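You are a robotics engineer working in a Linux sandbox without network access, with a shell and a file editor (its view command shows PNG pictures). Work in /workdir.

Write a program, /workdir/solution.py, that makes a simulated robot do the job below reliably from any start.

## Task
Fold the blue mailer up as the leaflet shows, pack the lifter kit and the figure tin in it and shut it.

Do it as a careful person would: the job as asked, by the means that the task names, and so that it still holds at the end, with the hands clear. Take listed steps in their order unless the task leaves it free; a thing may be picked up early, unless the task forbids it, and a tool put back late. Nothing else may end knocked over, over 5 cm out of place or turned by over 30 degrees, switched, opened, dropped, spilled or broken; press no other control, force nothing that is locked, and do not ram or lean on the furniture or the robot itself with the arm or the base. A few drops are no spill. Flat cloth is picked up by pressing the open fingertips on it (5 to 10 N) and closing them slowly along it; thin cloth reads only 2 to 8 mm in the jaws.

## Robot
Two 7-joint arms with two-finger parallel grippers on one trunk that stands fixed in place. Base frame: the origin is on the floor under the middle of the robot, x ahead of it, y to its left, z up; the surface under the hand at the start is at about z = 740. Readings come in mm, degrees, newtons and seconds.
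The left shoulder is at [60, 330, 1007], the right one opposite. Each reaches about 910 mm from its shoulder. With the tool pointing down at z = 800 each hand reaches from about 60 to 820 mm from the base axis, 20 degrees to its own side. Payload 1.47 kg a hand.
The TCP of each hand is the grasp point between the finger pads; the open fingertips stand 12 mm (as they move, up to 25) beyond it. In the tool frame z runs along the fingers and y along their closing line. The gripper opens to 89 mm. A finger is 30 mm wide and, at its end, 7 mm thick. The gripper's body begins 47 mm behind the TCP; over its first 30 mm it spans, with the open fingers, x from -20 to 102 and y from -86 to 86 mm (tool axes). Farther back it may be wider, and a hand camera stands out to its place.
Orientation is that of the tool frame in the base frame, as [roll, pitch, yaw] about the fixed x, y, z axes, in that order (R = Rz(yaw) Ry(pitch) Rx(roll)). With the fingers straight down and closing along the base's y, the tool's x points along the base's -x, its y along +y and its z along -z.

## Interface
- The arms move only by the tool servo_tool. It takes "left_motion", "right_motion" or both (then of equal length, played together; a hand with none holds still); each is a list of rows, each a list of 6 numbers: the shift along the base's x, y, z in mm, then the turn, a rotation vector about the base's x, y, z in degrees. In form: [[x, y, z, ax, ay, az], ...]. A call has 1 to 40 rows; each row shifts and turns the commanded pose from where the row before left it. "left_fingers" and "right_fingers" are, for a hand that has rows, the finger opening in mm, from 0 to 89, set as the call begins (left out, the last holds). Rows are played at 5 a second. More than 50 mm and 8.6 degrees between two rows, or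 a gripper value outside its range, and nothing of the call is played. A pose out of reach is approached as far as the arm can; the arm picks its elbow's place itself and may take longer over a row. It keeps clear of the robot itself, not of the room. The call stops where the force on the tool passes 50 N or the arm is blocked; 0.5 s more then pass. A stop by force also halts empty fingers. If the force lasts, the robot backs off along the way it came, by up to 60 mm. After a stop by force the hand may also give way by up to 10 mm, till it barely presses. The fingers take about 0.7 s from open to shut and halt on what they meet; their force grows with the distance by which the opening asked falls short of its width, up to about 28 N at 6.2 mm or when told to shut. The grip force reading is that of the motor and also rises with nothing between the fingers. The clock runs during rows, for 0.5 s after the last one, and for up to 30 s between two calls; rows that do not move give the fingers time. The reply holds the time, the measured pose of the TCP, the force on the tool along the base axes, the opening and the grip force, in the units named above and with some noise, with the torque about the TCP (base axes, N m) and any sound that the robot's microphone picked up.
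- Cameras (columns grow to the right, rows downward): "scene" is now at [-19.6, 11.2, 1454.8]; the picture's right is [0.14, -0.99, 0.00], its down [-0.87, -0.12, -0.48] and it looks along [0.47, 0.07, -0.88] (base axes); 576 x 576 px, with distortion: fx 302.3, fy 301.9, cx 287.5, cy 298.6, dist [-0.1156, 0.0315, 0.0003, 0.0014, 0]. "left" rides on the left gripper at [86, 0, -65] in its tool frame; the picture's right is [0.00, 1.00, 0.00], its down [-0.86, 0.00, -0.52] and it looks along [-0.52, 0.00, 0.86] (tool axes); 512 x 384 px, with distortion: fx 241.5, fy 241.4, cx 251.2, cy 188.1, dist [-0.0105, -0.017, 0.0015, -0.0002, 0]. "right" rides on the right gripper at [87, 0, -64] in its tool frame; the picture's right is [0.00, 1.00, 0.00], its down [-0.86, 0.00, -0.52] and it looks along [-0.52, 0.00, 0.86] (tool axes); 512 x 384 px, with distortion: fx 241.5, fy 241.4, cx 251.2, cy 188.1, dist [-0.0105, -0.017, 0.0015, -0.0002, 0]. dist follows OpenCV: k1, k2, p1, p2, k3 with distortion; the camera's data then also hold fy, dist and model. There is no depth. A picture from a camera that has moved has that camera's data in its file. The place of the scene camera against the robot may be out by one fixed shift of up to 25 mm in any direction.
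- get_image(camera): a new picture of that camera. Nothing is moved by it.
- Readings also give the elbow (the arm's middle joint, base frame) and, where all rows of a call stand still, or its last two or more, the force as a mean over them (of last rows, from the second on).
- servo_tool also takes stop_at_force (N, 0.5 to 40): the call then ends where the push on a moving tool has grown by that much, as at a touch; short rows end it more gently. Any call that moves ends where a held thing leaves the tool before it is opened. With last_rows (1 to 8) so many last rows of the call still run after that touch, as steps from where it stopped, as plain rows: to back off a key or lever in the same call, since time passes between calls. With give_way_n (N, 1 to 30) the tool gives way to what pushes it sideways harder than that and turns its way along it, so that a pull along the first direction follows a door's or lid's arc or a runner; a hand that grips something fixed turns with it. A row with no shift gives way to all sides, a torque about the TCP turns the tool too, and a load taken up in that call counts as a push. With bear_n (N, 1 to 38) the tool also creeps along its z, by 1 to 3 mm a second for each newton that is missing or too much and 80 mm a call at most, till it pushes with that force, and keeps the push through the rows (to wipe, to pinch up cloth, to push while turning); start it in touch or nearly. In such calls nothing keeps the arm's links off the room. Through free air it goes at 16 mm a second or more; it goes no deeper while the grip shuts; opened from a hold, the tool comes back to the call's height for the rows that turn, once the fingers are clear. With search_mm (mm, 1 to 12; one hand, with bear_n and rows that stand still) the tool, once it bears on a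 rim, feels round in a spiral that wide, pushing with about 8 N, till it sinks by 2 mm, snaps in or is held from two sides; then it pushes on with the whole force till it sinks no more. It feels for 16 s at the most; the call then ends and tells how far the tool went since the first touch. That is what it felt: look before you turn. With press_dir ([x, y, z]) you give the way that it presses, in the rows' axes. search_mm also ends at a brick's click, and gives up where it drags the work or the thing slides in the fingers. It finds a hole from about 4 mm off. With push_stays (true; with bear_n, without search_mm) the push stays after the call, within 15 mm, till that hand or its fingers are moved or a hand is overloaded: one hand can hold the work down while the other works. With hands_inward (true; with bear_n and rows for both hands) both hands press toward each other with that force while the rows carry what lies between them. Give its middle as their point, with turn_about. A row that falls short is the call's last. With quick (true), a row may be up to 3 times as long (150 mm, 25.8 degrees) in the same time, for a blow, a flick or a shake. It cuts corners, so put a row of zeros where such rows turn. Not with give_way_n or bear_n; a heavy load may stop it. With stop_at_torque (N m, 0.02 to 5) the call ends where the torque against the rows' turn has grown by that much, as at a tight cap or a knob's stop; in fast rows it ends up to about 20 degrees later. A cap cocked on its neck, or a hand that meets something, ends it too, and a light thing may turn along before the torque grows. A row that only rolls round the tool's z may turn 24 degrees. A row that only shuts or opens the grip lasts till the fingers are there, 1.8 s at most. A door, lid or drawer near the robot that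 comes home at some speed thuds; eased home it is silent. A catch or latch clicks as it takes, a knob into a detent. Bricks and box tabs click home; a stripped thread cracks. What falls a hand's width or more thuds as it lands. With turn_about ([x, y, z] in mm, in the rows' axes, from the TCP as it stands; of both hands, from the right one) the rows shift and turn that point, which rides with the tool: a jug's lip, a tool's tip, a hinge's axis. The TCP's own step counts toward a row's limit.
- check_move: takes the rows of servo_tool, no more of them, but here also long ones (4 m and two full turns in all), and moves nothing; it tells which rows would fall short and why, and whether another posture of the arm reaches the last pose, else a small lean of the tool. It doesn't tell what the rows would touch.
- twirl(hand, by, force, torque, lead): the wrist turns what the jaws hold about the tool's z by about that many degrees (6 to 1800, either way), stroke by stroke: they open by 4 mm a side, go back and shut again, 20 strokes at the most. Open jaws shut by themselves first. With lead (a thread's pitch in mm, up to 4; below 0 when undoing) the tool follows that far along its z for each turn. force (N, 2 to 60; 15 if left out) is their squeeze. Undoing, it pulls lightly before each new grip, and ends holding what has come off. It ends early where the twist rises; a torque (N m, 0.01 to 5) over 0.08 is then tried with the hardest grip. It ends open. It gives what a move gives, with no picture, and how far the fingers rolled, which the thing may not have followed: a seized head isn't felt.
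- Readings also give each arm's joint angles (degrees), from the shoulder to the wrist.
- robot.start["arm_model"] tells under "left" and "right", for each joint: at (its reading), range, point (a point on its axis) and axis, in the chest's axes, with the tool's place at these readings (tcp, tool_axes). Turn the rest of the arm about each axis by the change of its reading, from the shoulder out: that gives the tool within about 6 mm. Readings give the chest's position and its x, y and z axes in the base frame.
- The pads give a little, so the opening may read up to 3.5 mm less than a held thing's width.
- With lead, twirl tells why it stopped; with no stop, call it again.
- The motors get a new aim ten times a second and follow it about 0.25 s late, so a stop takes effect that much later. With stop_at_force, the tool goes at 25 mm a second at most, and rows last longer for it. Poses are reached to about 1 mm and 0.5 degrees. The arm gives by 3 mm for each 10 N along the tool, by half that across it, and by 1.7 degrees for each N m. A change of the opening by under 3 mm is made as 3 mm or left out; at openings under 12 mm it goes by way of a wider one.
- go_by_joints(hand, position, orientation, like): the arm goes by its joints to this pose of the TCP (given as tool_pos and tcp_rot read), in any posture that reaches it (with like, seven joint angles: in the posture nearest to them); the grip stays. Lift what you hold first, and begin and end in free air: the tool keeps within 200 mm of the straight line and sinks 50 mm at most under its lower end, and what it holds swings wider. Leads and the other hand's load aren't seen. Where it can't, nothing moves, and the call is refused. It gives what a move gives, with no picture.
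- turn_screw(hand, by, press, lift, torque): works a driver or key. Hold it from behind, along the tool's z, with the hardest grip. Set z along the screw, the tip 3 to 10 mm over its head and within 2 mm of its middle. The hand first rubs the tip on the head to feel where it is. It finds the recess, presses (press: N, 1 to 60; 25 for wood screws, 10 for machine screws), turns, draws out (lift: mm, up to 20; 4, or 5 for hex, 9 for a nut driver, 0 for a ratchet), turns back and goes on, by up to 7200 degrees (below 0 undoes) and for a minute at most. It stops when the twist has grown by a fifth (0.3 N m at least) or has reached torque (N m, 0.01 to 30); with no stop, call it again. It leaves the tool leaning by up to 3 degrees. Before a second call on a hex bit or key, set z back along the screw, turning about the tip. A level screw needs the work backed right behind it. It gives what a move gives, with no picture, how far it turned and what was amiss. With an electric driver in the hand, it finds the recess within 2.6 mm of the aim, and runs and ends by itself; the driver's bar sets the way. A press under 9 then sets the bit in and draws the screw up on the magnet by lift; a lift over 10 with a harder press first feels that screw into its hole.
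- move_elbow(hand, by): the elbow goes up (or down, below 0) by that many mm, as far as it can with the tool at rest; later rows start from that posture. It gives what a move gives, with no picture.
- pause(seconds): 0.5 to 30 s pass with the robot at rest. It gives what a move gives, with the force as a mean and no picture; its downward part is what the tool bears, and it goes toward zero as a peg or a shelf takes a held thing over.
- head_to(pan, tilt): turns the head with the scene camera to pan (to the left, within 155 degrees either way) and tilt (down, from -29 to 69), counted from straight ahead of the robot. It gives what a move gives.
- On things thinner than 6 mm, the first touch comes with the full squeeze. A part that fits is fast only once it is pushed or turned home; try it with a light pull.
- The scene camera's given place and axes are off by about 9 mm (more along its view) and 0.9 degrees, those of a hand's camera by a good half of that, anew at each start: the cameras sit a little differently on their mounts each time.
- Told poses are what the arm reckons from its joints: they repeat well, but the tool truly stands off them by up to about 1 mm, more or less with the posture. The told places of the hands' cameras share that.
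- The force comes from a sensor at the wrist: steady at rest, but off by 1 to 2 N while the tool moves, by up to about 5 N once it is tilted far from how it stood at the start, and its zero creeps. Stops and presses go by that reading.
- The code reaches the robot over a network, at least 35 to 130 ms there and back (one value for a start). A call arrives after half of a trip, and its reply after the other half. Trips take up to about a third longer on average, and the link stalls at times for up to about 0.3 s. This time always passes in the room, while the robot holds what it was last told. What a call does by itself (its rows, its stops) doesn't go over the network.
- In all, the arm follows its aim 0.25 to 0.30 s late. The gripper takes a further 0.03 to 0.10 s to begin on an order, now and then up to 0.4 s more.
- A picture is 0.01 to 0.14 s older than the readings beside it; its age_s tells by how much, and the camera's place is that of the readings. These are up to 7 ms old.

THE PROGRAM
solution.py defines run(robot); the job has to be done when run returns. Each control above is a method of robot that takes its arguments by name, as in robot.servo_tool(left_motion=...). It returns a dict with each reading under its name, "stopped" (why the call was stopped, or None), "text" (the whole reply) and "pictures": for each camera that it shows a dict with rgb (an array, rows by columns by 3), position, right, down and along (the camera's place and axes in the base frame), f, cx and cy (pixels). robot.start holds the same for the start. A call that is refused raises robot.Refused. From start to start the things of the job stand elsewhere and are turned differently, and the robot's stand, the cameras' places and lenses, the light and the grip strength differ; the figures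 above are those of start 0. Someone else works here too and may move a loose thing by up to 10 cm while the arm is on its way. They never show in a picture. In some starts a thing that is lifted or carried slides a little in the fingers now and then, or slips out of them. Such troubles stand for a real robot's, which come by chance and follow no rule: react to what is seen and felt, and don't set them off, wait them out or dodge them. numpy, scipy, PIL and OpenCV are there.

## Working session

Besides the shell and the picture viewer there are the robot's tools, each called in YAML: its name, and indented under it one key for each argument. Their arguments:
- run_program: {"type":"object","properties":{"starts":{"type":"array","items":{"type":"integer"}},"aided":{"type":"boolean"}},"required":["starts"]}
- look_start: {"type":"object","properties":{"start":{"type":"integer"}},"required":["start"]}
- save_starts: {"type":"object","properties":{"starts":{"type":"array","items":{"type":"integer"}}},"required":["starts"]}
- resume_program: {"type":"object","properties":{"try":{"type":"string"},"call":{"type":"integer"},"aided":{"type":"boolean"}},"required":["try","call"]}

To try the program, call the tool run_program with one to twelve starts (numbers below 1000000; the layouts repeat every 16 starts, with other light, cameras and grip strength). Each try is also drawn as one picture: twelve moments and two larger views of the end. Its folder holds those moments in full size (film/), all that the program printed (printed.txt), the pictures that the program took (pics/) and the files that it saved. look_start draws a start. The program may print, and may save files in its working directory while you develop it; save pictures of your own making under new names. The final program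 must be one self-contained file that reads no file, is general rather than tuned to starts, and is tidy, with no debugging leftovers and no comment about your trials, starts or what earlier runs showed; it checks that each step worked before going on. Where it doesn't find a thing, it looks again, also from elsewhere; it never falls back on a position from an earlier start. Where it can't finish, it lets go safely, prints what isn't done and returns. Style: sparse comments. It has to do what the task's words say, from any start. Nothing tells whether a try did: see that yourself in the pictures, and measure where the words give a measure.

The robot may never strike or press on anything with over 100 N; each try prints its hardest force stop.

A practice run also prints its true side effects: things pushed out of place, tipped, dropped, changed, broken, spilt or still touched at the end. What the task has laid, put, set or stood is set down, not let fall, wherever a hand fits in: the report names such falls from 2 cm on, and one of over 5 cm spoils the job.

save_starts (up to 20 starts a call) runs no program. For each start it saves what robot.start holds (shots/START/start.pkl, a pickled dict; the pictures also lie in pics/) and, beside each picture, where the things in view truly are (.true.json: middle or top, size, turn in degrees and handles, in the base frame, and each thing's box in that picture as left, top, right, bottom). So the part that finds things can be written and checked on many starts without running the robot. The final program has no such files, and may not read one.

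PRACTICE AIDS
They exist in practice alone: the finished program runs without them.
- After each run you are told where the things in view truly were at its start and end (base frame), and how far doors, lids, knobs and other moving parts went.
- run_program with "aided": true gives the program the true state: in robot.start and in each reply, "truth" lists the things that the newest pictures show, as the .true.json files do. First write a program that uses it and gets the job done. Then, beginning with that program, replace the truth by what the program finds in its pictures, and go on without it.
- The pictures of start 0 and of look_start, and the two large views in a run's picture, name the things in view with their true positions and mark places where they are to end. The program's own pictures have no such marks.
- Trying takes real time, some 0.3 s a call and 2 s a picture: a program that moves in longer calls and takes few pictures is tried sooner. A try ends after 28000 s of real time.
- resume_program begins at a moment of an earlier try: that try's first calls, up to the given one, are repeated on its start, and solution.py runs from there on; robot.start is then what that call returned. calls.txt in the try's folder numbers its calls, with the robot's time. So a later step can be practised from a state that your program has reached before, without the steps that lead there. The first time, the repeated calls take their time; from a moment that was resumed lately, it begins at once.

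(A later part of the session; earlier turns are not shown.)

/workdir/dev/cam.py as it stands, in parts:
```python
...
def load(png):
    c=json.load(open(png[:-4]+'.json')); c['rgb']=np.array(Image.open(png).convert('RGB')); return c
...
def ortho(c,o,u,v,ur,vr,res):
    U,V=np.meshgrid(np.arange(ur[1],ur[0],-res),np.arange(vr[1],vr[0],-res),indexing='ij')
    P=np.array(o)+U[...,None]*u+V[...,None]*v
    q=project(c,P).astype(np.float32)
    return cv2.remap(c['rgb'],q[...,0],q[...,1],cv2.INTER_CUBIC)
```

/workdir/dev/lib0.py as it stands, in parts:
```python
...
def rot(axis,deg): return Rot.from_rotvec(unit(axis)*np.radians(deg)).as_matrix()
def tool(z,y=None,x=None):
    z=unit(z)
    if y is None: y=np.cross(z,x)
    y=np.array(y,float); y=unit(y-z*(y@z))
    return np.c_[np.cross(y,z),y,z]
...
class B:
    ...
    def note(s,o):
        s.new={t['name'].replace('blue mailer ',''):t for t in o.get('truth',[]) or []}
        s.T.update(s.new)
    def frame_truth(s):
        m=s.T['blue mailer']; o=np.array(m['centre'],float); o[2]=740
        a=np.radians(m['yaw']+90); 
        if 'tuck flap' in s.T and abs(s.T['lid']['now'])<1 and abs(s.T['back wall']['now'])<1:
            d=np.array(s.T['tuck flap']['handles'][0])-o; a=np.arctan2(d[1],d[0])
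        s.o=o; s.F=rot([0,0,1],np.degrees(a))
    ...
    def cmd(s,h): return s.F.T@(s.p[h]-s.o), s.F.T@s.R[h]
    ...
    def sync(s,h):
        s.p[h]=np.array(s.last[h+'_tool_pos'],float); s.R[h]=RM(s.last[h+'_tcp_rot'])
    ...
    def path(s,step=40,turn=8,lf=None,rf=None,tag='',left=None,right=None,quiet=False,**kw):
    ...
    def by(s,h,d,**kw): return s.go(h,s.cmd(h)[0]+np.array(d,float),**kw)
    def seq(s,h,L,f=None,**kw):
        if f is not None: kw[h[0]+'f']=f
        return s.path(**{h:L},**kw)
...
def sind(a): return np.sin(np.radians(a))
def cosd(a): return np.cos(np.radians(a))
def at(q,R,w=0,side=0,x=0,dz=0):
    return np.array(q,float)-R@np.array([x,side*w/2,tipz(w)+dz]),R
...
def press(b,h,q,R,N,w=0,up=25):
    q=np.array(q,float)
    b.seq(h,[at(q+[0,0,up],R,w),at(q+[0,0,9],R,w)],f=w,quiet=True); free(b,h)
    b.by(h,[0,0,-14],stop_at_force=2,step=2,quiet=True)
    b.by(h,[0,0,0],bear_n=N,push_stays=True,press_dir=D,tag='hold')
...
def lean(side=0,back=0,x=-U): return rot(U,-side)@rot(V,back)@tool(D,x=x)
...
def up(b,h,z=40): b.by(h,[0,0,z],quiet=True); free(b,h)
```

```bash
cd /workdir; ls; ls dev runs; cat dev/lib0.py; echo ------; cat dev/e7.py
```

```text
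dev
pics
runs
shots
solution.py
start0
dev:
cam.py
e1.py
e2.py
e3.py
e4.py
e5.py
e6.py
e7.py
kin.py
lib0.py
mont.py

runs:
002_start0
003_start11
004_start11
005_start11
006_start11
007_start11
008_start11
009_start11
010_start14
011_start9
012_start9
013_start9
014_start9
015_start9
016_start9
017_start9
018_start9
019_start9
020_start9
021_start9
022_start9
023_start9
024_start9
025_start9
026_start9
027_start9
import numpy as np, json
from scipy.spatial.transform import Rotation as Rot
np.set_printoptions(precision=1,suppress=True,linewidth=200)
HANDS=('left','right')
def RM(rpy): return Rot.from_euler('xyz', rpy, degrees=True).as_matrix()
def unit(a): a=np.array(a,float); return a/np.linalg.norm(a)
def rot(axis,deg): return Rot.from_rotvec(unit(axis)*np.radians(deg)).as_matrix()
def tool(z,y=None,x=None):
    z=unit(z)
    if y is None: y=np.cross(z,x)
    y=np.array(y,float); y=unit(y-z*(y@z))
    return np.c_[np.cross(y,z),y,z]
def tipz(w):
    return -90.9+np.sqrt(55**2-(w/2+26-35)**2)+61
class B:
    def __init__(s, robot):
        s.r=robot; s.last=robot.start; s.n=0
        s.p={h:np.array(robot.start[h+'_tool_pos'],float) for h in HANDS}
        s.R={h:RM(robot.start[h+'_tcp_rot']) for h in HANDS}
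        s.o=np.zeros(3); s.F=np.eye(3); s.T={}
        s.note(robot.start)
    def note(s,o):
        s.new={t['name'].replace('blue mailer ',''):t for t in o.get('truth',[]) or []}
        s.T.update(s.new)
    def frame_truth(s):
        m=s.T['blue mailer']; o=np.array(m['centre'],float); o[2]=740
        a=np.radians(m['yaw']+90); 
        if 'tuck flap' in s.T and abs(s.T['lid']['now'])<1 and abs(s.T['back wall']['now'])<1:
            d=np.array(s.T['tuck flap']['handles'][0])-o; a=np.arctan2(d[1],d[0])
        s.o=o; s.F=rot([0,0,1],np.degrees(a))
    def pos(s,h): return s.F.T@(np.array(s.last[h+'_tool_pos'])-s.o)
    def ori(s,h): return s.F.T@RM(s.last[h+'_tcp_rot'])
    def cmd(s,h): return s.F.T@(s.p[h]-s.o), s.F.T@s.R[h]
    def force(s,h): return s.F.T@np.array(s.last[h+'_ft_force'])
    def sync(s,h):
        s.p[h]=np.array(s.last[h+'_tool_pos'],float); s.R[h]=RM(s.last[h+'_tcp_rot'])
    def show(s,tag,hs=HANDS):
        o=s.last
        print(s.n,tag,' | '.join(f"{h[0]} {s.pos(h)} e{s.pos(h)-s.cmd(h)[0]} F{s.force(h)} w{o[h+'_gripper_width']}" for h in hs),o['stopped'] or '',*[f'{k}={v}' for k,v in o.items() if 'sound' in k or 'heard' in k])
    def path(s,step=40,turn=8,lf=None,rf=None,tag='',left=None,right=None,quiet=False,**kw):
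        P={h:list(x) for h,x in (('left',left),('right',right)) if x is not None}
        K=max(len(x) for x in P.values())
        rows={h:[] for h in P}; P0={h:(s.p[h],s.R[h]) for h in P}
        for k in range(K):
            d={}
            for h in P:
                p,R=P[h][min(k,len(P[h])-1)]
                p=s.p[h] if p is None else s.o+s.F@np.array(p,float); R=s.R[h] if R is None else s.F@R
                d[h]=np.r_[p-s.p[h],np.degrees(Rot.from_matrix(R@s.R[h].T).as_rotvec())]
                s.p[h]=p; s.R[h]=R
            n=int(max(max(1,np.ceil(np.linalg.norm(x[:3])/step-1e-6),np.ceil(np.linalg.norm(x[3:])/turn-1e-6)) for x in d.values()))
            for h in P: rows[h]+=[(d[h]/n).tolist()]*n
        N=len(next(iter(rows.values())))
        for i in range(0,N,40):
            a={h+'_motion':rows[h][i:i+40] for h in P}
            if lf is not None: a['left_fingers']=lf
            if rf is not None: a['right_fingers']=rf
            o=s.r.servo_tool(**a,**kw); s.last=o; s.n+=1
            if o['stopped']: break
        if o['stopped']:
            import re
            m=re.search(r'row (\d+)',o['stopped'])
            for h in P:
                if m and 'line' in o['stopped']:
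                    k=i+int(m.group(1))-1; A=np.array(rows[h]); p=P0[h][0]+A[:k,:3].sum(0); R=P0[h][1]
                    d=A[k,:3]; t=(np.array(o[h+'_tool_pos'])-p)@d/max(d@d,1e-9)
                    s.p[h]=p+t*d
                    if np.abs(A[:,3:]).sum()>0.1: s.R[h]=RM(o[h+'_tcp_rot'])
                else: s.sync(h)
            if 'line' in o['stopped']: o['stopped']='STOP'
        elif 'bear_n' in kw:
            for h in P: s.sync(h)
        ex=[l for l in o['text'].split('\n') if l and not l.startswith(('left_','right_','chest','head','time')) and 'joints allow' not in l and 'stops so far' not in l and not (o['stopped']=='STOP' and 'line' in l)]
        if ex and ex!=getattr(s,'ex',None): print('   TEXT',str(ex)[:260])
        s.ex=ex
        if not quiet: s.show(tag,list(P))
        return o
    def go(s,h,p,R=None,f=None,**kw):
        if f is not None: kw[h[0]+'f']=f
        return s.path(**{h:[(p,R)]},**kw)
    def by(s,h,d,**kw): return s.go(h,s.cmd(h)[0]+np.array(d,float),**kw)
    def seq(s,h,L,f=None,**kw):
        if f is not None: kw[h[0]+'f']=f
        return s.path(**{h:L},**kw)
    def pause(s,t,tag='pause'):
        s.last=s.r.pause(seconds=t); s.n+=1; s.show(tag)
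    def look(s,*cams):
        for c in cams:
            o=s.r.get_image(camera=c); s.n+=1; s.note(o)
            print(s.n,'  see',c,{k:t['now'] for k,t in s.new.items() if 'now' in t and abs(t['now'])>0.5},[(s.F.T@(np.array(t['centre'])-s.o),t['yaw'],t['tilt']) for k,t in s.new.items() if k=='blue mailer'])
        return o
D=[0,0,-1]; U=np.array([1.,0,0]); V=np.array([0,1.,0]); Z=np.array([0,0,1.])
def sind(a): return np.sin(np.radians(a))
def cosd(a): return np.cos(np.radians(a))
def at(q,R,w=0,side=0,x=0,dz=0):
    return np.array(q,float)-R@np.array([x,side*w/2,tipz(w)+dz]),R
def hold(b,h,n,d=None):
    k={} if d is None else dict(press_dir=(b.F@np.array(d,float)).tolist())
    b.by(h,[0,0,0],bear_n=n,push_stays=True,tag='hold',**k)
def free(b,h):
    if np.linalg.norm(b.pos(h)-b.cmd(h)[0])>1.5: b.sync(h)
def engage(b,h,p,R,d,N,f=0):
    d=np.array(d,float)
    for t in range(5):
        b.go(h,p+[0,0,12],R,f=f,quiet=True); free(b,h); b.go(h,p,R,quiet=True)
        b.by(h,[0,0,-7],stop_at_force=2,step=1,quiet=True); z0=b.pos(h)[2]
        b.by(h,d*2.5+[0,0,-0.7],step=0.75,quiet=True)
        for k in range(14):
            F=-b.force(h)@d
            if b.pos(h)[2]-z0>0.9: print('rode up'); break
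            if F>N: b.show('engaged',[h]); return True
            b.by(h,d*1.5,step=0.75,quiet=True)
        b.by(h,-8*d,quiet=True)
def reframe(b):
    m=b.T['blue mailer']; b.o=np.r_[np.array(m['centre'][:2],float),740]
def press(b,h,q,R,N,w=0,up=25):
    q=np.array(q,float)
    b.seq(h,[at(q+[0,0,up],R,w),at(q+[0,0,9],R,w)],f=w,quiet=True); free(b,h)
    b.by(h,[0,0,-14],stop_at_force=2,step=2,quiet=True)
    b.by(h,[0,0,0],bear_n=N,push_stays=True,press_dir=D,tag='hold')
def pry(b,h,q,R,d,L,A,N,ext=15,ex=1.5,looks=()):
    d=np.array(d,float); R=rot(np.cross(Z,d),3)@R
    p,_=at(np.array(q,float)-d*(ext+6)+[0,0,5],R)
    b.seq(h,[(p+[0,0,15],R),(p,R)],f=0,quiet=True); free(b,h)
    b.by(h,[0,0,-8],stop_at_force=1.5,step=1,quiet=True); z0=b.pos(h)[2]
    b.by(h,d*9,step=2,tag='push')
    for k in range(5):
        if -b.force(h)@d>N: break
        b.by(h,d*2,step=1,tag='push')
    p0=b.cmd(h)[0]; H=p0+L*d; t0=0
    for t1 in list(looks)+[A]:
        T=[t for t in np.r_[0.3,0.7,1.2,np.arange(2,A+.1,1 if L>100 else 2)] if t0<t<=t1]; t0=t1
        b.seq(h,[(H-L*d*cosd(t)+Z*L*sind(t)+d*ex*np.sqrt(t),None) for t in T],step=8,tag='lift'); b.look(h)
    b.by(h,-d*25,step=5,quiet=True); free(b,h); b.look(h)
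def lean(side=0,back=0,x=-U): return rot(U,-side)@rot(V,back)@tool(D,x=x)
def bear(b,h,N): b.by(h,[0,0,0],bear_n=N,push_stays=True,press_dir=D,tag='hold')
def up(b,h,z=40): b.by(h,[0,0,z],quiet=True); free(b,h)
------
def run(robot):
    b=B(robot); b.frame_truth()
    Rw=tool(D,x=V); Rh=lean(40,15,U)
    b.path(left=[([60,100,150],tool(D,x=-V)),([85,30,100],Rh)],right=[([-150,-60,150],Rw),([-150,-30,100],Rw)],lf=0,rf=0,quiet=True)
    press(b,'left',[92,-20,0],Rh,10)
    pry(b,'right',[-114.5,-30,0],Rw,U,166,35,4,ext=6,ex=1.2)
    bear(b,'left',20); b.look('right'); m=b.T['blue mailer']; print(m)
    b.o=b.o+b.F@[6,0,0]
    w=60
    def pt(be):
        R=rot(V,np.interp(be,[7,50,90],[-20,-20,0]))@Rw
        return at([51.5-166*cosd(be)+3*cosd(be),-30,1.5+166*sind(be)],R,w,-1,dz=-np.interp(be,[7,40,90],[15,11,28]))
    p,R=pt(7)
    b.seq('right',[(p+[-15,0,50],R),(p+[-15,0,0],R),(p,R)],f=w,tag='at edge')
    b.seq('right',[pt(t) for t in np.arange(10,46,3)],tag='45'); b.look('right')
    b.seq('right',[pt(t) for t in np.arange(48,91,3)],tag='90'); b.look('right','scene')
    p,R=at([51.5,-30,167.5],Rw,3,0,dz=-28)
    b.seq('right',[(p,R)]*3,f=0,step=8,tag='pinch'); b.look('right')
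    r=p[2]-104.5
    b.seq('right',[([51.5-103*cosd(t),-30,1.5+103*sind(t)+r],Rw) for t in np.arange(87,29,-3)],tag='30'); b.look('right','scene')
    b.seq('right',[([51.5-103*cosd(t),-30,1.5+103*sind(t)+r],Rw) for t in np.arange(27,5,-3)],tag='6'); b.look('right','scene')
```

View /workdir/start0/pics/000_scene.png

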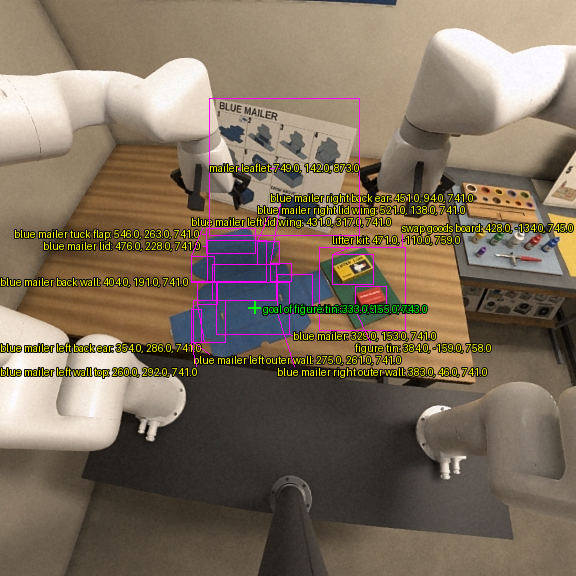

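```bash
cd /workdir; ls runs/027_start9 runs/027_start9/pics runs/027_start9/film; cat runs/027_start9/printed.txt | cut -c1-260; cat runs/027_start9/calls.txt | cut -c1-160; cat dev/mont.py dev/cam.py dev/kin.py
```

```text
runs/027_start9:
calls.txt
film
film.png
pics
printed.txt
solution.py

runs/027_start9/film:
00_0s.png
01_5s.png
02_11s.png
03_11s.png
04_21s.png
05_28s.png
06_32s.png
07_38s.png
08_38s.png
09_38s.png
10_41s.png
11_41s.png

runs/027_start9/pics:
000_left.json
000_left.png
000_right.json
000_right.png
000_scene.json
000_scene.png
012_right.json
012_right.png
014_right.json
014_right.png
016_right.json
016_right.png
020_right.json
020_right.png
022_right.json
022_right.png
023_scene.json
023_scene.png
025_right.json
025_right.png
028_right.json
028_right.png
029_scene.json
029_scene.png
031_right.json
031_right.png
032_scene.json
032_scene.png
4 hold l [99.3 -4.2 25.7] e[0. 0. 0.] F[-4.3 -0.4  6.3] w0.0 
7 push r [-118.1  -30.1   24.4] e[-1.9 -0.1  0. ] F[-4.2 -0.2  1. ] w0.0 
8 lift r [-82.8 -29.6 120.7] e[-3.7  0.4  1.1] F[-7.  -1.4  2.9] w0.0 
9   see right {'back wall': 31.3, 'front wall': 9.7, 'lid': 1.0} [(array([12. ,  0.3, 29. ]), -96.0, 32)]
11   see right {'back wall': 6.2, 'lid': 0.7} [(array([4. , 0.4, 7. ]), -96.0, 6)]
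12 hold l [103.3  -4.2  24.3] e[0. 0. 0.] F[-1.5  0.1 16. ] w0.0 
13   see right {'back wall': 6.2, 'lid': 0.7} [(array([4. , 0.4, 7. ]), -96.0, 6)]
{'name': 'blue mailer', 'centre': [395.0, 98.0, 747.0], 'size': [176.0, 103.0, 3.0], 'yaw': -96.0, 'tilt': 6, 'foot_top_z': [740.0, 754.0]}
14 at edge r [-88.3 -30.4  37. ] e[-4.2 -0.4 -0.6] F[-7.3 -1.9  0.3] w61.5 
15 45 r [-42.4 -30.6 133.8] e[ 0.2 -0.6  0.5] F[-2.2 -0.8 -1.1] w60.3 
16   see right {'back wall': 37.6, 'front wall': 5.1, 'lid': 4.6} [(array([12. ,  0.9, 41. ]), -96.0, 42)]
   TEXT ['right hand out of reach, approached as far as the arm can: row 15 (row 15: the arm would meet the other arm; short by 7.0 mm and 1.0 degrees)']
17 90 r [ 74.3 -30.7 161.9] e[-7.2 -0.7  1.5] F[-1.4  0.2  0.1] w60.3 
18   see right {'back wall': 85.6, 'front wall': 4.2, 'lid': 2.1} [(array([47.2,  0.6, 55. ]), -96.0, 87)]
19   see scene {'back wall': 85.6, 'front wall': 4.2, 'lid': 2.1} [(array([47.2,  0.6, 55. ]), -96.0, 87)]
20 pinch r [ 44.4 -30.8 164.8] e[-7.1 -0.8  0.7] F[-1.2 -0.8 -0.8] w2.7 
21   see right {'back wall': 84.9, 'front wall': 1.0, 'lid': 2.8} [(array([48.2,  0.7, 56. ]), -96.0, 88)]
22 30 r [-41.  -30.6 114.1] e[-3.3 -0.6  1.5] F[ 6.9 -0.7 -0.2] w3.3 
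23   see right {'back wall': 31.7, 'front wall': 54.1, 'lid': 1.2} [(array([ 6. ,  0.3, 29. ]), -96.0, 32)]
24   see scene {'back wall': 31.7, 'front wall': 54.1, 'lid': 1.2} [(array([ 6. ,  0.3, 29. ]), -96.0, 32)]
25 6 r [-55.3 -30.7  75.9] e[-4.3 -0.7  4. ] F[ 4.9 -1.3  1.7] w3.3 
26   see right {'back wall': 9.0, 'front wall': 77.6, 'lid': 1.0} [(array([-1. ,  0.5, 10. ]), -96.0, 9)]
27   see scene {'back wall': 8.9, 'front wall': 77.7, 'lid': 1.0} [(array([-1. ,  0.5, 10. ]), -96.0, 9)]
1 5.4 s servo_tool
2 6.6 s servo_tool
3 7.6 s servo_tool
4 8.3 s servo_tool
5 9.5 s servo_tool
6 11.3 s servo_tool
7 12.9 s servo_tool
8 20.8 s servo_tool
9 20.9 s get_image
10 22.5 s servo_tool
11 22.5 s get_image
12 23.3 s servo_tool
13 23.3 s get_image
14 25.1 s servo_tool
15 28.1 s servo_tool
16 28.1 s get_image
17 31.7 s servo_tool
18 31.8 s get_image
19 31.8 s get_image
20 33.6 s servo_tool
21 33.6 s get_image
22 38.2 s servo_tool
23 38.2 s get_image
24 38.3 s get_image
25 40.5 s servo_tool
26 40.5 s get_image
27 40.6 s get_image
import sys
from PIL import Image, ImageDraw
import os
def mont(files,out,cols=2,scale=1.0,rot=0,crop=None):
    ims=[]
    for f in files:
        im=Image.open(f).convert('RGB')
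        if crop: im=im.crop(crop)
        if rot: im=im.rotate(rot,expand=True)
        im=im.resize((int(im.width*scale),int(im.height*scale)),Image.LANCZOS)
        ImageDraw.Draw(im).text((3,3),os.path.basename(f),fill=(255,255,0))
        ims.append(im)
    W=max(i.width for i in ims);H=max(i.height for i in ims)
    rows=(len(ims)+cols-1)//cols
    M=Image.new('RGB',(W*cols,H*rows))
    for i,im in enumerate(ims): M.paste(im,((i%cols)*W,(i//cols)*H))
    M.save(out)
if __name__=='__main__':
    import argparse
    a=argparse.ArgumentParser(); a.add_argument('files',nargs='+'); a.add_argument('-o',default='/tmp/m.png'); a.add_argument('-c',type=int,default=2); a.add_argument('-s',type=float,default=1); a.add_argument('-r',type=float,default=0); a.add_argument('--crop',type=int,nargs=4)
    x=a.parse_args(); mont(x.files,x.o,x.c,x.s,x.r,x.crop)
import numpy as np, json, cv2
from PIL import Image
def load(png):
    c=json.load(open(png[:-4]+'.json')); c['rgb']=np.array(Image.open(png).convert('RGB')); return c
def project(c,P):
    P=np.asarray(P,float); d=P-np.array(c['position'])
    z=d@np.array(c['along']); x=d@np.array(c['right'])/z; y=d@np.array(c['down'])/z
    k1,k2,p1,p2,k3=c['dist']; r=x*x+y*y; g=1+k1*r+k2*r*r+k3*r**3
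    xd=x*g+2*p1*x*y+p2*(r+2*x*x); yd=y*g+p1*(r+2*y*y)+2*p2*x*y
    return np.stack([c['f']*xd+c['cx'],c['fy']*yd+c['cy']],-1)
def ortho(c,o,u,v,ur,vr,res):
    U,V=np.meshgrid(np.arange(ur[1],ur[0],-res),np.arange(vr[1],vr[0],-res),indexing='ij')
    P=np.array(o)+U[...,None]*u+V[...,None]*v
    q=project(c,P).astype(np.float32)
    return cv2.remap(c['rgb'],q[...,0],q[...,1],cv2.INTER_CUBIC)
import numpy as np, pickle
from scipy.spatial.transform import Rotation as Rot
np.set_printoptions(precision=1,suppress=True,linewidth=200)
S=pickle.load(open('/workdir/shots/0/start.pkl','rb'))
M=S['arm_model']
def fk(h,q):
    m=M[h]; R=np.eye(3); t=np.zeros(3); pts=[];ax=[]
    for i in range(7):
        a=np.array(m['axis'][i]); a/=np.linalg.norm(a); p=np.array(m['point'][i])
        pts.append(R@p+t+[0,0,1007]); ax.append(R@a)
        Ri=Rot.from_rotvec(a*np.radians(q[i]-m['at'][i])).as_matrix()
        t=t+R@(p-Ri@p); R=R@Ri
    return R@np.array(m['tcp'])+t+[0,0,1007], R@np.array(m['tool_axes']).T, np.array(pts), np.array(ax)
if __name__=='__main__':
    for h in('left','right'):
        for q in ([0]*7,[90,0,0,90,0,90,0],M[h]['at'],[106.4, -116.0, -59.1, 156.7, -72.1, 126.0, -175.6],[163.7, -91.4, -87.0, 103.7, -90.5, 70.5, -175.1]):
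            p,R,P,A=fk(h,q); print(h,q,p,Rot.from_matrix(R).as_euler('xyz',degrees=True),P[3],P[5])
    for s in range(16):
        d=pickle.load(open(f'/workdir/shots/{s}/start.pkl','rb'))
        print(s,d['left_tool_pos'],d['right_tool_pos'],d['left_joint angles'],d['right_joint angles'],d['chest position'],d['head pan, tilt'])
```

```bash
cd /workdir; python dev/mont.py runs/027_start9/film/11_41s.png runs/027_start9/film/06_32s.png runs/027_start9/pics/032_scene.png runs/027_start9/pics/031_right.png -c 2; python -c "
from PIL import Image
print(Image.open('/tmp/m.png').size)"
```

```text
(1280, 1152)
```

View /tmp/m.png

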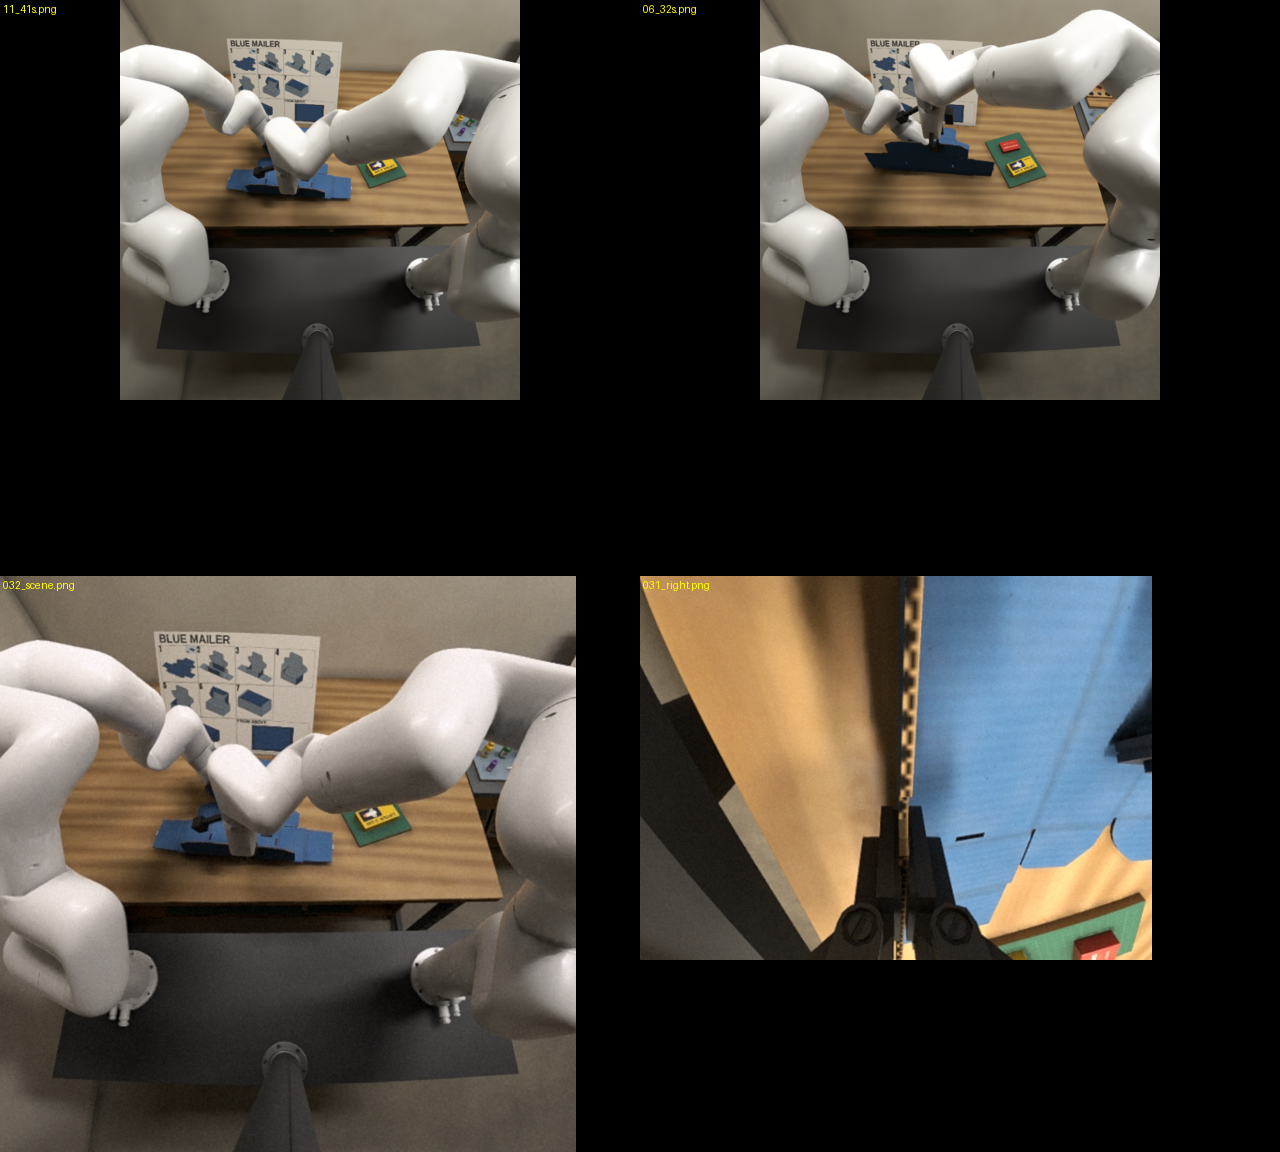

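```bash
cd /workdir; cat > dev/lib1.py <<'EOF'
def about(p,R,H,axis,deg):
    Q=rot(axis,deg); H=np.array(H,float); return H+Q@(np.array(p,float)-H),Q@R
def arc(a0,a1,st=4):
    return np.linspace(a0,a1,int(np.ceil(abs(a1-a0)/st))+1)[1:]
def see(b,cam='scene',fr=False):
    o=b.r.get_image(camera=cam); b.n+=1; b.note(o)
    sh=lambda k:''.join(w[0] for w in k.split()[:-1])+k.split()[-1][:4]
    m=b.new.get('blue mailer')
    print(b.n,'  see',' '.join(f"{sh(k)}={t['now']}" for k,t in b.new.items() if 'now' in t and abs(t['now'])>0.9),m and (b.F.T@(np.array(m['centre'])-b.o),round((m['yaw']+90-np.degrees(np.arctan2(b.F[1,0],b.F[0,0]))+180)%360-180,1),m['tilt']))
    if fr: b.frame_truth()
def walltool(a,v=-30,r=59.4,x=V,ln=0,h=1.5):
    R=rot(U,-ln)@tool(D,x=x)
    return about([-51.5,v,h+r],R,[-51.5,0,h],V,a-90)
EOF
cat > dev/e8.py <<'EOF'
def run(robot):
    b=B(robot); see(b,'scene',True); b.F=rot(Z,-6)
    b.sync('left'); b.sync('right')
    b.seq('left',[(b.cmd('left')[0]+[0,20,30],None),([70,200,160],None),([70,220,220],lean(20,0,-V))],tag='away'); see(b)
    b.seq('right',[walltool(90)]*2,step=5,tag='down'); see(b)
    for k in range(2):
        b.seq('right',[walltool(a) for a in arc(90,139)],tag='139'); see(b,'right'); print(b.last['right_moment'])
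        b.seq('right',[walltool(a) for a in arc(139,85,6)],tag='85')
    b.seq('right',[walltool(82)]*3,f=40,quiet=True); b.by('right',[0,0,60],quiet=True); see(b,'scene',True)
    Rh=lean(-40,0); Rp=tool(D,x=-U)
    b.path(right=[([-40,-120,150],tool(D,x=V-U)),([-10,-150,100],Rh)],left=[([150,120,260],tool(D,x=-V-U)),([240,0,240],Rp)],lf=0,rf=0,quiet=True)
    press(b,'right',[0,-138,0],Rh,15)
    def pt(g,r=200): return at([51.5+r*cosd(g),0,1.5+r*sind(g)],Rp,x=15)
    b.seq('left',[at([250,0,200],Rp,x=15),at([250,0,85],Rp,x=15),pt(26)],tag='behind'); see(b)
    b.seq('left',[pt(g) for g in arc(26,90)],tag='90'); see(b)
    for k in range(2):
        b.seq('left',[pt(g) for g in arc(90,141)],tag='141'); see(b)
        b.seq('left',[pt(g) for g in arc(141,70,6)],tag='70'); see(b)
    b.by('left',[10,0,60],quiet=True); up(b,'right'); see(b)
EOF
cat dev/lib0.py dev/lib1.py dev/e8.py > solution.py
```

```text
(no output)
```

resume_program:
  try: "027_start9"
  call: 27
  aided: true

```text
start 9: the program ran to its end; ended at 88 s after 33 calls; force stops 0; side effects: none; picture: runs/028_start9/film.png
truly, at the start (base frame, mm): blue mailer middle [391.0, 98.0, 741.0], turned -96.0 degrees; lifter kit middle [457.0, -238.0, 759.0], turned 113.0 degrees; blue mailer inside top [395.0, 98.0, 743.0], turned -96.0 degrees; figure tin middle [551.0, -204.0, 758.0], turned 106.0 degrees; swap goods board middle [504.0, -221.0, 745.0], turned 110.0 degrees; blue mailer right inner wall middle [372.0, -90.0, 741.0], turned to -0.0 degrees (shut 90.0, open 0.0); blue mailer back wall middle [473.0, 90.0, 741.0], turned to -0.0 degrees (shut 90.0, open 0.0); blue mailer left back ear middle [483.0, 197.0, 741.0], turned to 0.0 degrees (shut 90.0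, open 0.0); blue mailer left outer wall middle [403.0, 218.0, 741.0], turned to -0.0 degrees (shut 90.0, open 0.0); blue mailer right wall top middle [375.0, -56.0, 741.0], turned to -0.0 degrees (shut 90.0, open 0.0); blue mailer right back ear middle [461.0, -17.0, 741.0], turned to 0.0 degrees (shut 90.0, open 0.0); blue mailer left wall top middle [406.0, 252.0, 741.0], turned to -0.0 degrees (shut 90.0, open 0.0); blue mailer right lid wing middle [544.0, -18.0, 741.0], turned to 0.0 degrees (shut 90.0, open 0.0); blue mailer lid middle [554.0, 82.0, 741.0], turned to -0.0 degrees (shut 90.0, open 0.0); blue mailer left lid wing middle [564.0, 181.0, 741.0], turned to 0.0 degrees (shut 90.0, open 0.0); blue mailer right outer wall middle [379.0, -21.0, 741.0], turned to -0.0 degrees (shut 90.0, open 0.0)
truly, at the end (base frame, mm): blue mailer middle [395.0, 99.0, 757.0], turned -96.0 degrees; lifter kit middle [457.0, -238.0, 759.0], turned 113.0 degrees; blue mailer inside top [400.0, 98.0, 758.0], turned -96.0 degrees; figure tin middle [551.0, -204.0, 758.0], turned 106.0 degrees; blue mailer right wall top middle [380.0, -55.0, 757.0], turned to 0.2 degrees (shut 90.0, open 0.0); blue mailer right outer wall middle [383.0, -21.0, 757.0], turned to -0.0 degrees (shut 90.0, open 0.0); blue mailer right inner wall middle [377.0, -89.0, 758.0], turned to 0.0 degrees (shut 90.0, open 0.0); blue mailer right front ear middle [337.0, -4.0, 803.0], turned to -1.1 degrees (shut 90.0, open 0.0); blue mailer right back ear middle [463.0, -16.0, 743.0], turned to 0.1 degrees (shut 90.0, open 0.0); blue mailer front wall middle [348.0, 103.0, 804.0], turned to 74.6 degrees (shut 90.0, open 0.0); blue mailer right lid wing middle [546.0, -17.0, 746.0], turned to 0.1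 degrees (shut 90.0, open 0.0); blue mailer back wall middle [476.0, 91.0, 743.0], turned to 20.6 degrees (shut 90.0, open 0.0); swap goods board middle [504.0, -221.0, 745.0], turned 110.0 degrees; blue mailer lid middle [557.0, 82.0, 746.0], turned to -1.5 degrees (shut 90.0, open 0.0); blue mailer left front ear middle [358.0, 210.0, 803.0], turned to -1.1 degrees (shut 90.0, open 0.0); blue mailer tuck flap middle [634.0, 75.0, 748.0], turned to -0.1 degrees (shut 90.0, open 0.0)
truly, parts that move: blue mailer right inner wall turns from 90 (shut) to 0 (open) degrees: -0 at the start, -0 to -0 on the way, 0 at the end; blue mailer back wall turns from 90 (shut) to 0 (open) degrees: -0 at the start, -0 to 85.6 on the way, 20.6 at the end; blue mailer left back ear turns from 90 (shut) to 0 (open) degrees: 0 at the start, 0 to 0 on the way, 0 at the end; blue mailer left outer wall turns from 90 (shut) to 0 (open) degrees: -0 at the start, -0 to 0.3 on the way, 0 at the end; blue mailer right wall top turns from 90 (shut) to 0 (open) degrees: -0 at the start, -0 to 0.2 on the way, 0.2 at the end; blue mailer right back ear turns from 90 (shut) to 0 (open) degrees: 0 at the start, 0 to 0.1 on the way, 0.1 at the end; blue mailer left wall top turns from 90 (shut) to 0 (open) degrees: -0 at the start, -0 to -0 on the way, 0 at the end; blue mailer right lid wing turns from 90 (shut) to 0 (open) degrees: 0 at the start, 0 to 0.1 on the way, 0.1 at the end
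1   see bwall=8.9 fwall=77.7 lid=1.0 (array([396.,  98., 750.]), np.float64(-6.0), 9)
2 away l [ 65.6 220.1 209.9] e[ -4.4   0.1 -10.1] F[-0.7 -0.4  0.8] w0.0 
3   see fwall=80.1 bwall=20.9 (array([-4. , -0.4,  9. ]), np.float64(0.0), 8)
4 down r [-54.3 -29.   59. ] e[-2.8  1.  -1.9] F[0.1 0.8 1.8] w2.7 
5   see fwall=90.4 bwall=21.4 (array([-3.2,  1.7,  2. ]), np.float64(0.0), 0)
6 139 r [ -9.2 -29.1  40. ] e[-2.5  0.9 -0.5] F[0.5 0.2 5.4] w2.7 
7   see fwall=138.6 rfear=-3.7 bwall=23.7 lfear=-3.7 (array([-1.2,  1.9,  2. ]), np.float64(0.0), 0)
[-0.02, -0.47, -0.06]
8 85 r [-59.7 -30.   59. ] e[-3.  -0.  -1.7] F[0.7 0.3 2.1] w2.7 
9 139 r [ -9.8 -29.3  39.3] e[-3.1  0.7 -1.2] F[-0.6 -0.9  5.1] w2.7 
10   see fwall=139.0 rfear=-4.1 bwall=26.8 lfear=-4.1 (array([-2.2,  1.8,  1. ]), np.float64(0.0), 0)
[0.12, -0.33, -0.1]
11 85 r [-59.7 -30.3  59.3] e[-3.  -0.3 -1.4] F[0.7 0.4 5.8] w2.7 
14   see fwall=74.6 rfear=-1.1 lfear=-1.1 bwall=27.1 (array([-3.1,  0.7,  2. ]), np.float64(0.0), 0)
18 hold r [  -4.1 -153.2   24. ] e[0. 0. 0.] F[-1.8 -1.7 12.2] w0.0 
19 behind l [241.5  -0.3 103.9] e[-4.7 -0.3 -9.6] F[ 0.1 -0.1  0.2] w0.0 
20   see rfear=-1.1 lid=-1.5 fwall=74.6 bwall=20.4 (array([0., 0., 1.]), np.float64(0.0), 0)
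21 90 l [ 60.5  -0.1 215.4] e[ -6.   -0.1 -10.5] F[-0.2  0.3 -0.3] w0.0 
22   see rfear=-1.1 fwall=74.6 bwall=20.4 lid=-1.5 (array([0., 0., 1.]), np.float64(0.0), 0)
23 141 l [-93.7   0.  142. ] e[-4.8  0.  -9.7] F[-0.1  0.1 -0.3] w0.0 
24   see rfear=-1.1 fwall=74.6 lfear=-1.1 bwall=20.4 lid=-1.5 (array([0., 0., 1.]), np.float64(0.0), 0)
25 70 l [130.3   0.8 203.6] e[ -4.6   0.8 -10.2] F[-0.2  0.1 -0.2] w0.0 
26   see rfear=-1.1 fwall=74.6 lid=-1.5 bwall=20.4 (array([0., 0., 1.]), np.float64(0.0), 0)
27 141 l [-93.9   0.1 141.9] e[-5.   0.1 -9.8] F[-0.2  0.2 -0.1] w0.0 
28   see rfear=-1.1 fwall=74.6 lfear=-1.1 bwall=20.4 lid=-1.5 (array([0., 0., 1.]), np.float64(0.0), 0)
29 70 l [130.2   0.6 203.4] e[ -4.7   0.6 -10.4] F[ 0.1 -0.2 -0.1] w0.0 
30   see rfear=-1.1 fwall=74.6 lid=-1.5 bwall=20.4 (array([0., 0., 1.]), np.float64(0.0), 0)
33   see rfear=-1.1 fwall=74.6 bwall=20.6 lid=-1.5 lfear=-1.1 (array([ 2. ,  0.2, 16. ]), np.float64(0.0), 16)
```

```bash
cd /workdir; python - <<'EOF'
import json,glob,pickle
d=json.load(open(glob.glob('shots/3/pics/*scene*.true.json')[0]))
T=d if isinstance(d,list) else d.get('things',d)
for t in T:
    if 'mailer ' not in t['name'] or 'inside' in t['name'] or 'leaflet' in t['name']: print(t)
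for s in range(16):
    T={}
    for f in glob.glob(f'shots/{s}/pics/*.true.json'):
        d=json.load(open(f)); d=d if isinstance(d,list) else d.get('things',d)
        for t in d: T[t['name']]=t
    g=lambda k:(T[k].get('centre') or T[k].get('top'),T[k].get('yaw')) if k in T else None
    print(s,g('blue mailer'),'board',g('swap goods board'),'leaf',g('mailer leaflet'))
EOF
python - <<'EOF'
import sys; sys.path.insert(0,'/workdir/dev')
from cam import *
import glob
ims=[]
for s in range(16):
    c=load(glob.glob(f'/workdir/shots/{s}/pics/*scene.png')[0])
    im=ortho(c,[0,0,740],np.array([1,0,0]),np.array([0,1,0]),(100,850),(-500,600),3.2).copy()
    for x in range(200,850,200): cv2.line(im,(0,int((850-x)/3.2)),(8,int((850-x)/3.2)),(255,0,0))
    cv2.drawMarker(im,(int((600-120)/3.2),int((850-340)/3.2)),(255,0,0)); cv2.putText(im,str(s),(5,15),0,.5,(255,255,0))
    ims.append(im)
Image.fromarray(np.vstack([np.hstack(ims[i:i+4]) for i in range(0,16,4)])).save('/tmp/m.png')
EOF
```

```text
{'name': 'blue mailer', 'centre': [330.0, 93.0, 741.0], 'size': [176.0, 103.0, 3.0], 'yaw': -83.0, 'tilt': 0, 'foot_top_z': [740.0, 743.0], 'box': [187, 305, 258, 356]}
{'name': 'lifter kit', 'centre': [479.0, -245.0, 759.0], 'size': [100.0, 52.0, 19.0], 'yaw': -9.0, 'tilt': 0, 'foot_top_z': [750.0, 769.0], 'box': [318, 249, 340, 280]}
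{'name': 'blue mailer inside', 'top': [334.0, 94.0, 743.0], 'size': [132.0, 76.0], 'yaw': -83.0}
{'name': 'figure tin', 'centre': [459.0, -343.0, 758.0], 'size': [70.0, 44.0, 17.0], 'yaw': -16.0, 'tilt': 0, 'foot_top_z': [750.0, 767.0], 'box': [354, 254, 370, 276]}
{'name': 'swap goods board', 'centre': [469.0, -294.0, 745.0], 'size': [150.0, 220.0, 10.0], 'yaw': -12.0, 'tilt': 0, 'foot_top_z': [740.0, 750.0], 'box': [308, 247, 383, 289]}
0 ([329.0, 153.0, 741.0], -63.0) board ([428.0, -134.0, 745.0], -61.0) leaf ([749.0, 142.0, 873.0], -105.0)
1 ([334.0, 108.0, 741.0], -118.0) board ([383.0, -324.0, 745.0], -110.0) leaf None
2 ([335.0, 181.0, 741.0], -106.0) board None leaf None
3 ([330.0, 93.0, 741.0], -83.0) board ([469.0, -294.0, 745.0], -12.0) leaf None
4 ([303.0, 73.0, 741.0], -87.0) board ([391.0, -302.0, 745.0], 166.0) leaf None
5 ([508.0, 207.0, 741.0], -109.0) board ([517.0, -209.0, 745.0], -136.0) leaf None
6 ([370.0, 131.0, 741.0], -78.0) board ([464.0, -230.0, 745.0], -121.0) leaf None
7 ([316.0, 176.0, 741.0], -95.0) board ([475.0, -206.0, 745.0], 103.0) leaf None
8 ([369.0, 71.0, 741.0], -116.0) board ([482.0, -300.0, 745.0], 75.0) leaf None
9 ([391.0, 98.0, 741.0], -96.0) board ([504.0, -221.0, 745.0], 110.0) leaf None
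10 ([357.0, 179.0, 741.0], -124.0) board ([474.0, -182.0, 745.0], 8.0) leaf None
11 ([442.0, 231.0, 741.0], -87.0) board ([472.0, -166.0, 745.0], 38.0) leaf None
12 ([353.0, 183.0, 741.0], -83.0) board ([479.0, -130.0, 745.0], 29.0) leaf None
13 ([523.0, 218.0, 741.0], -74.0) board ([525.0, -185.0, 745.0], 14.0) leaf None
14 ([342.0, 149.0, 741.0], -87.0) board ([422.0, -227.0, 745.0], 77.0) leaf None
15 ([332.0, 109.0, 741.0], -112.0) board None leaf ([747.0, 169.0, 873.0], -86.0)
```

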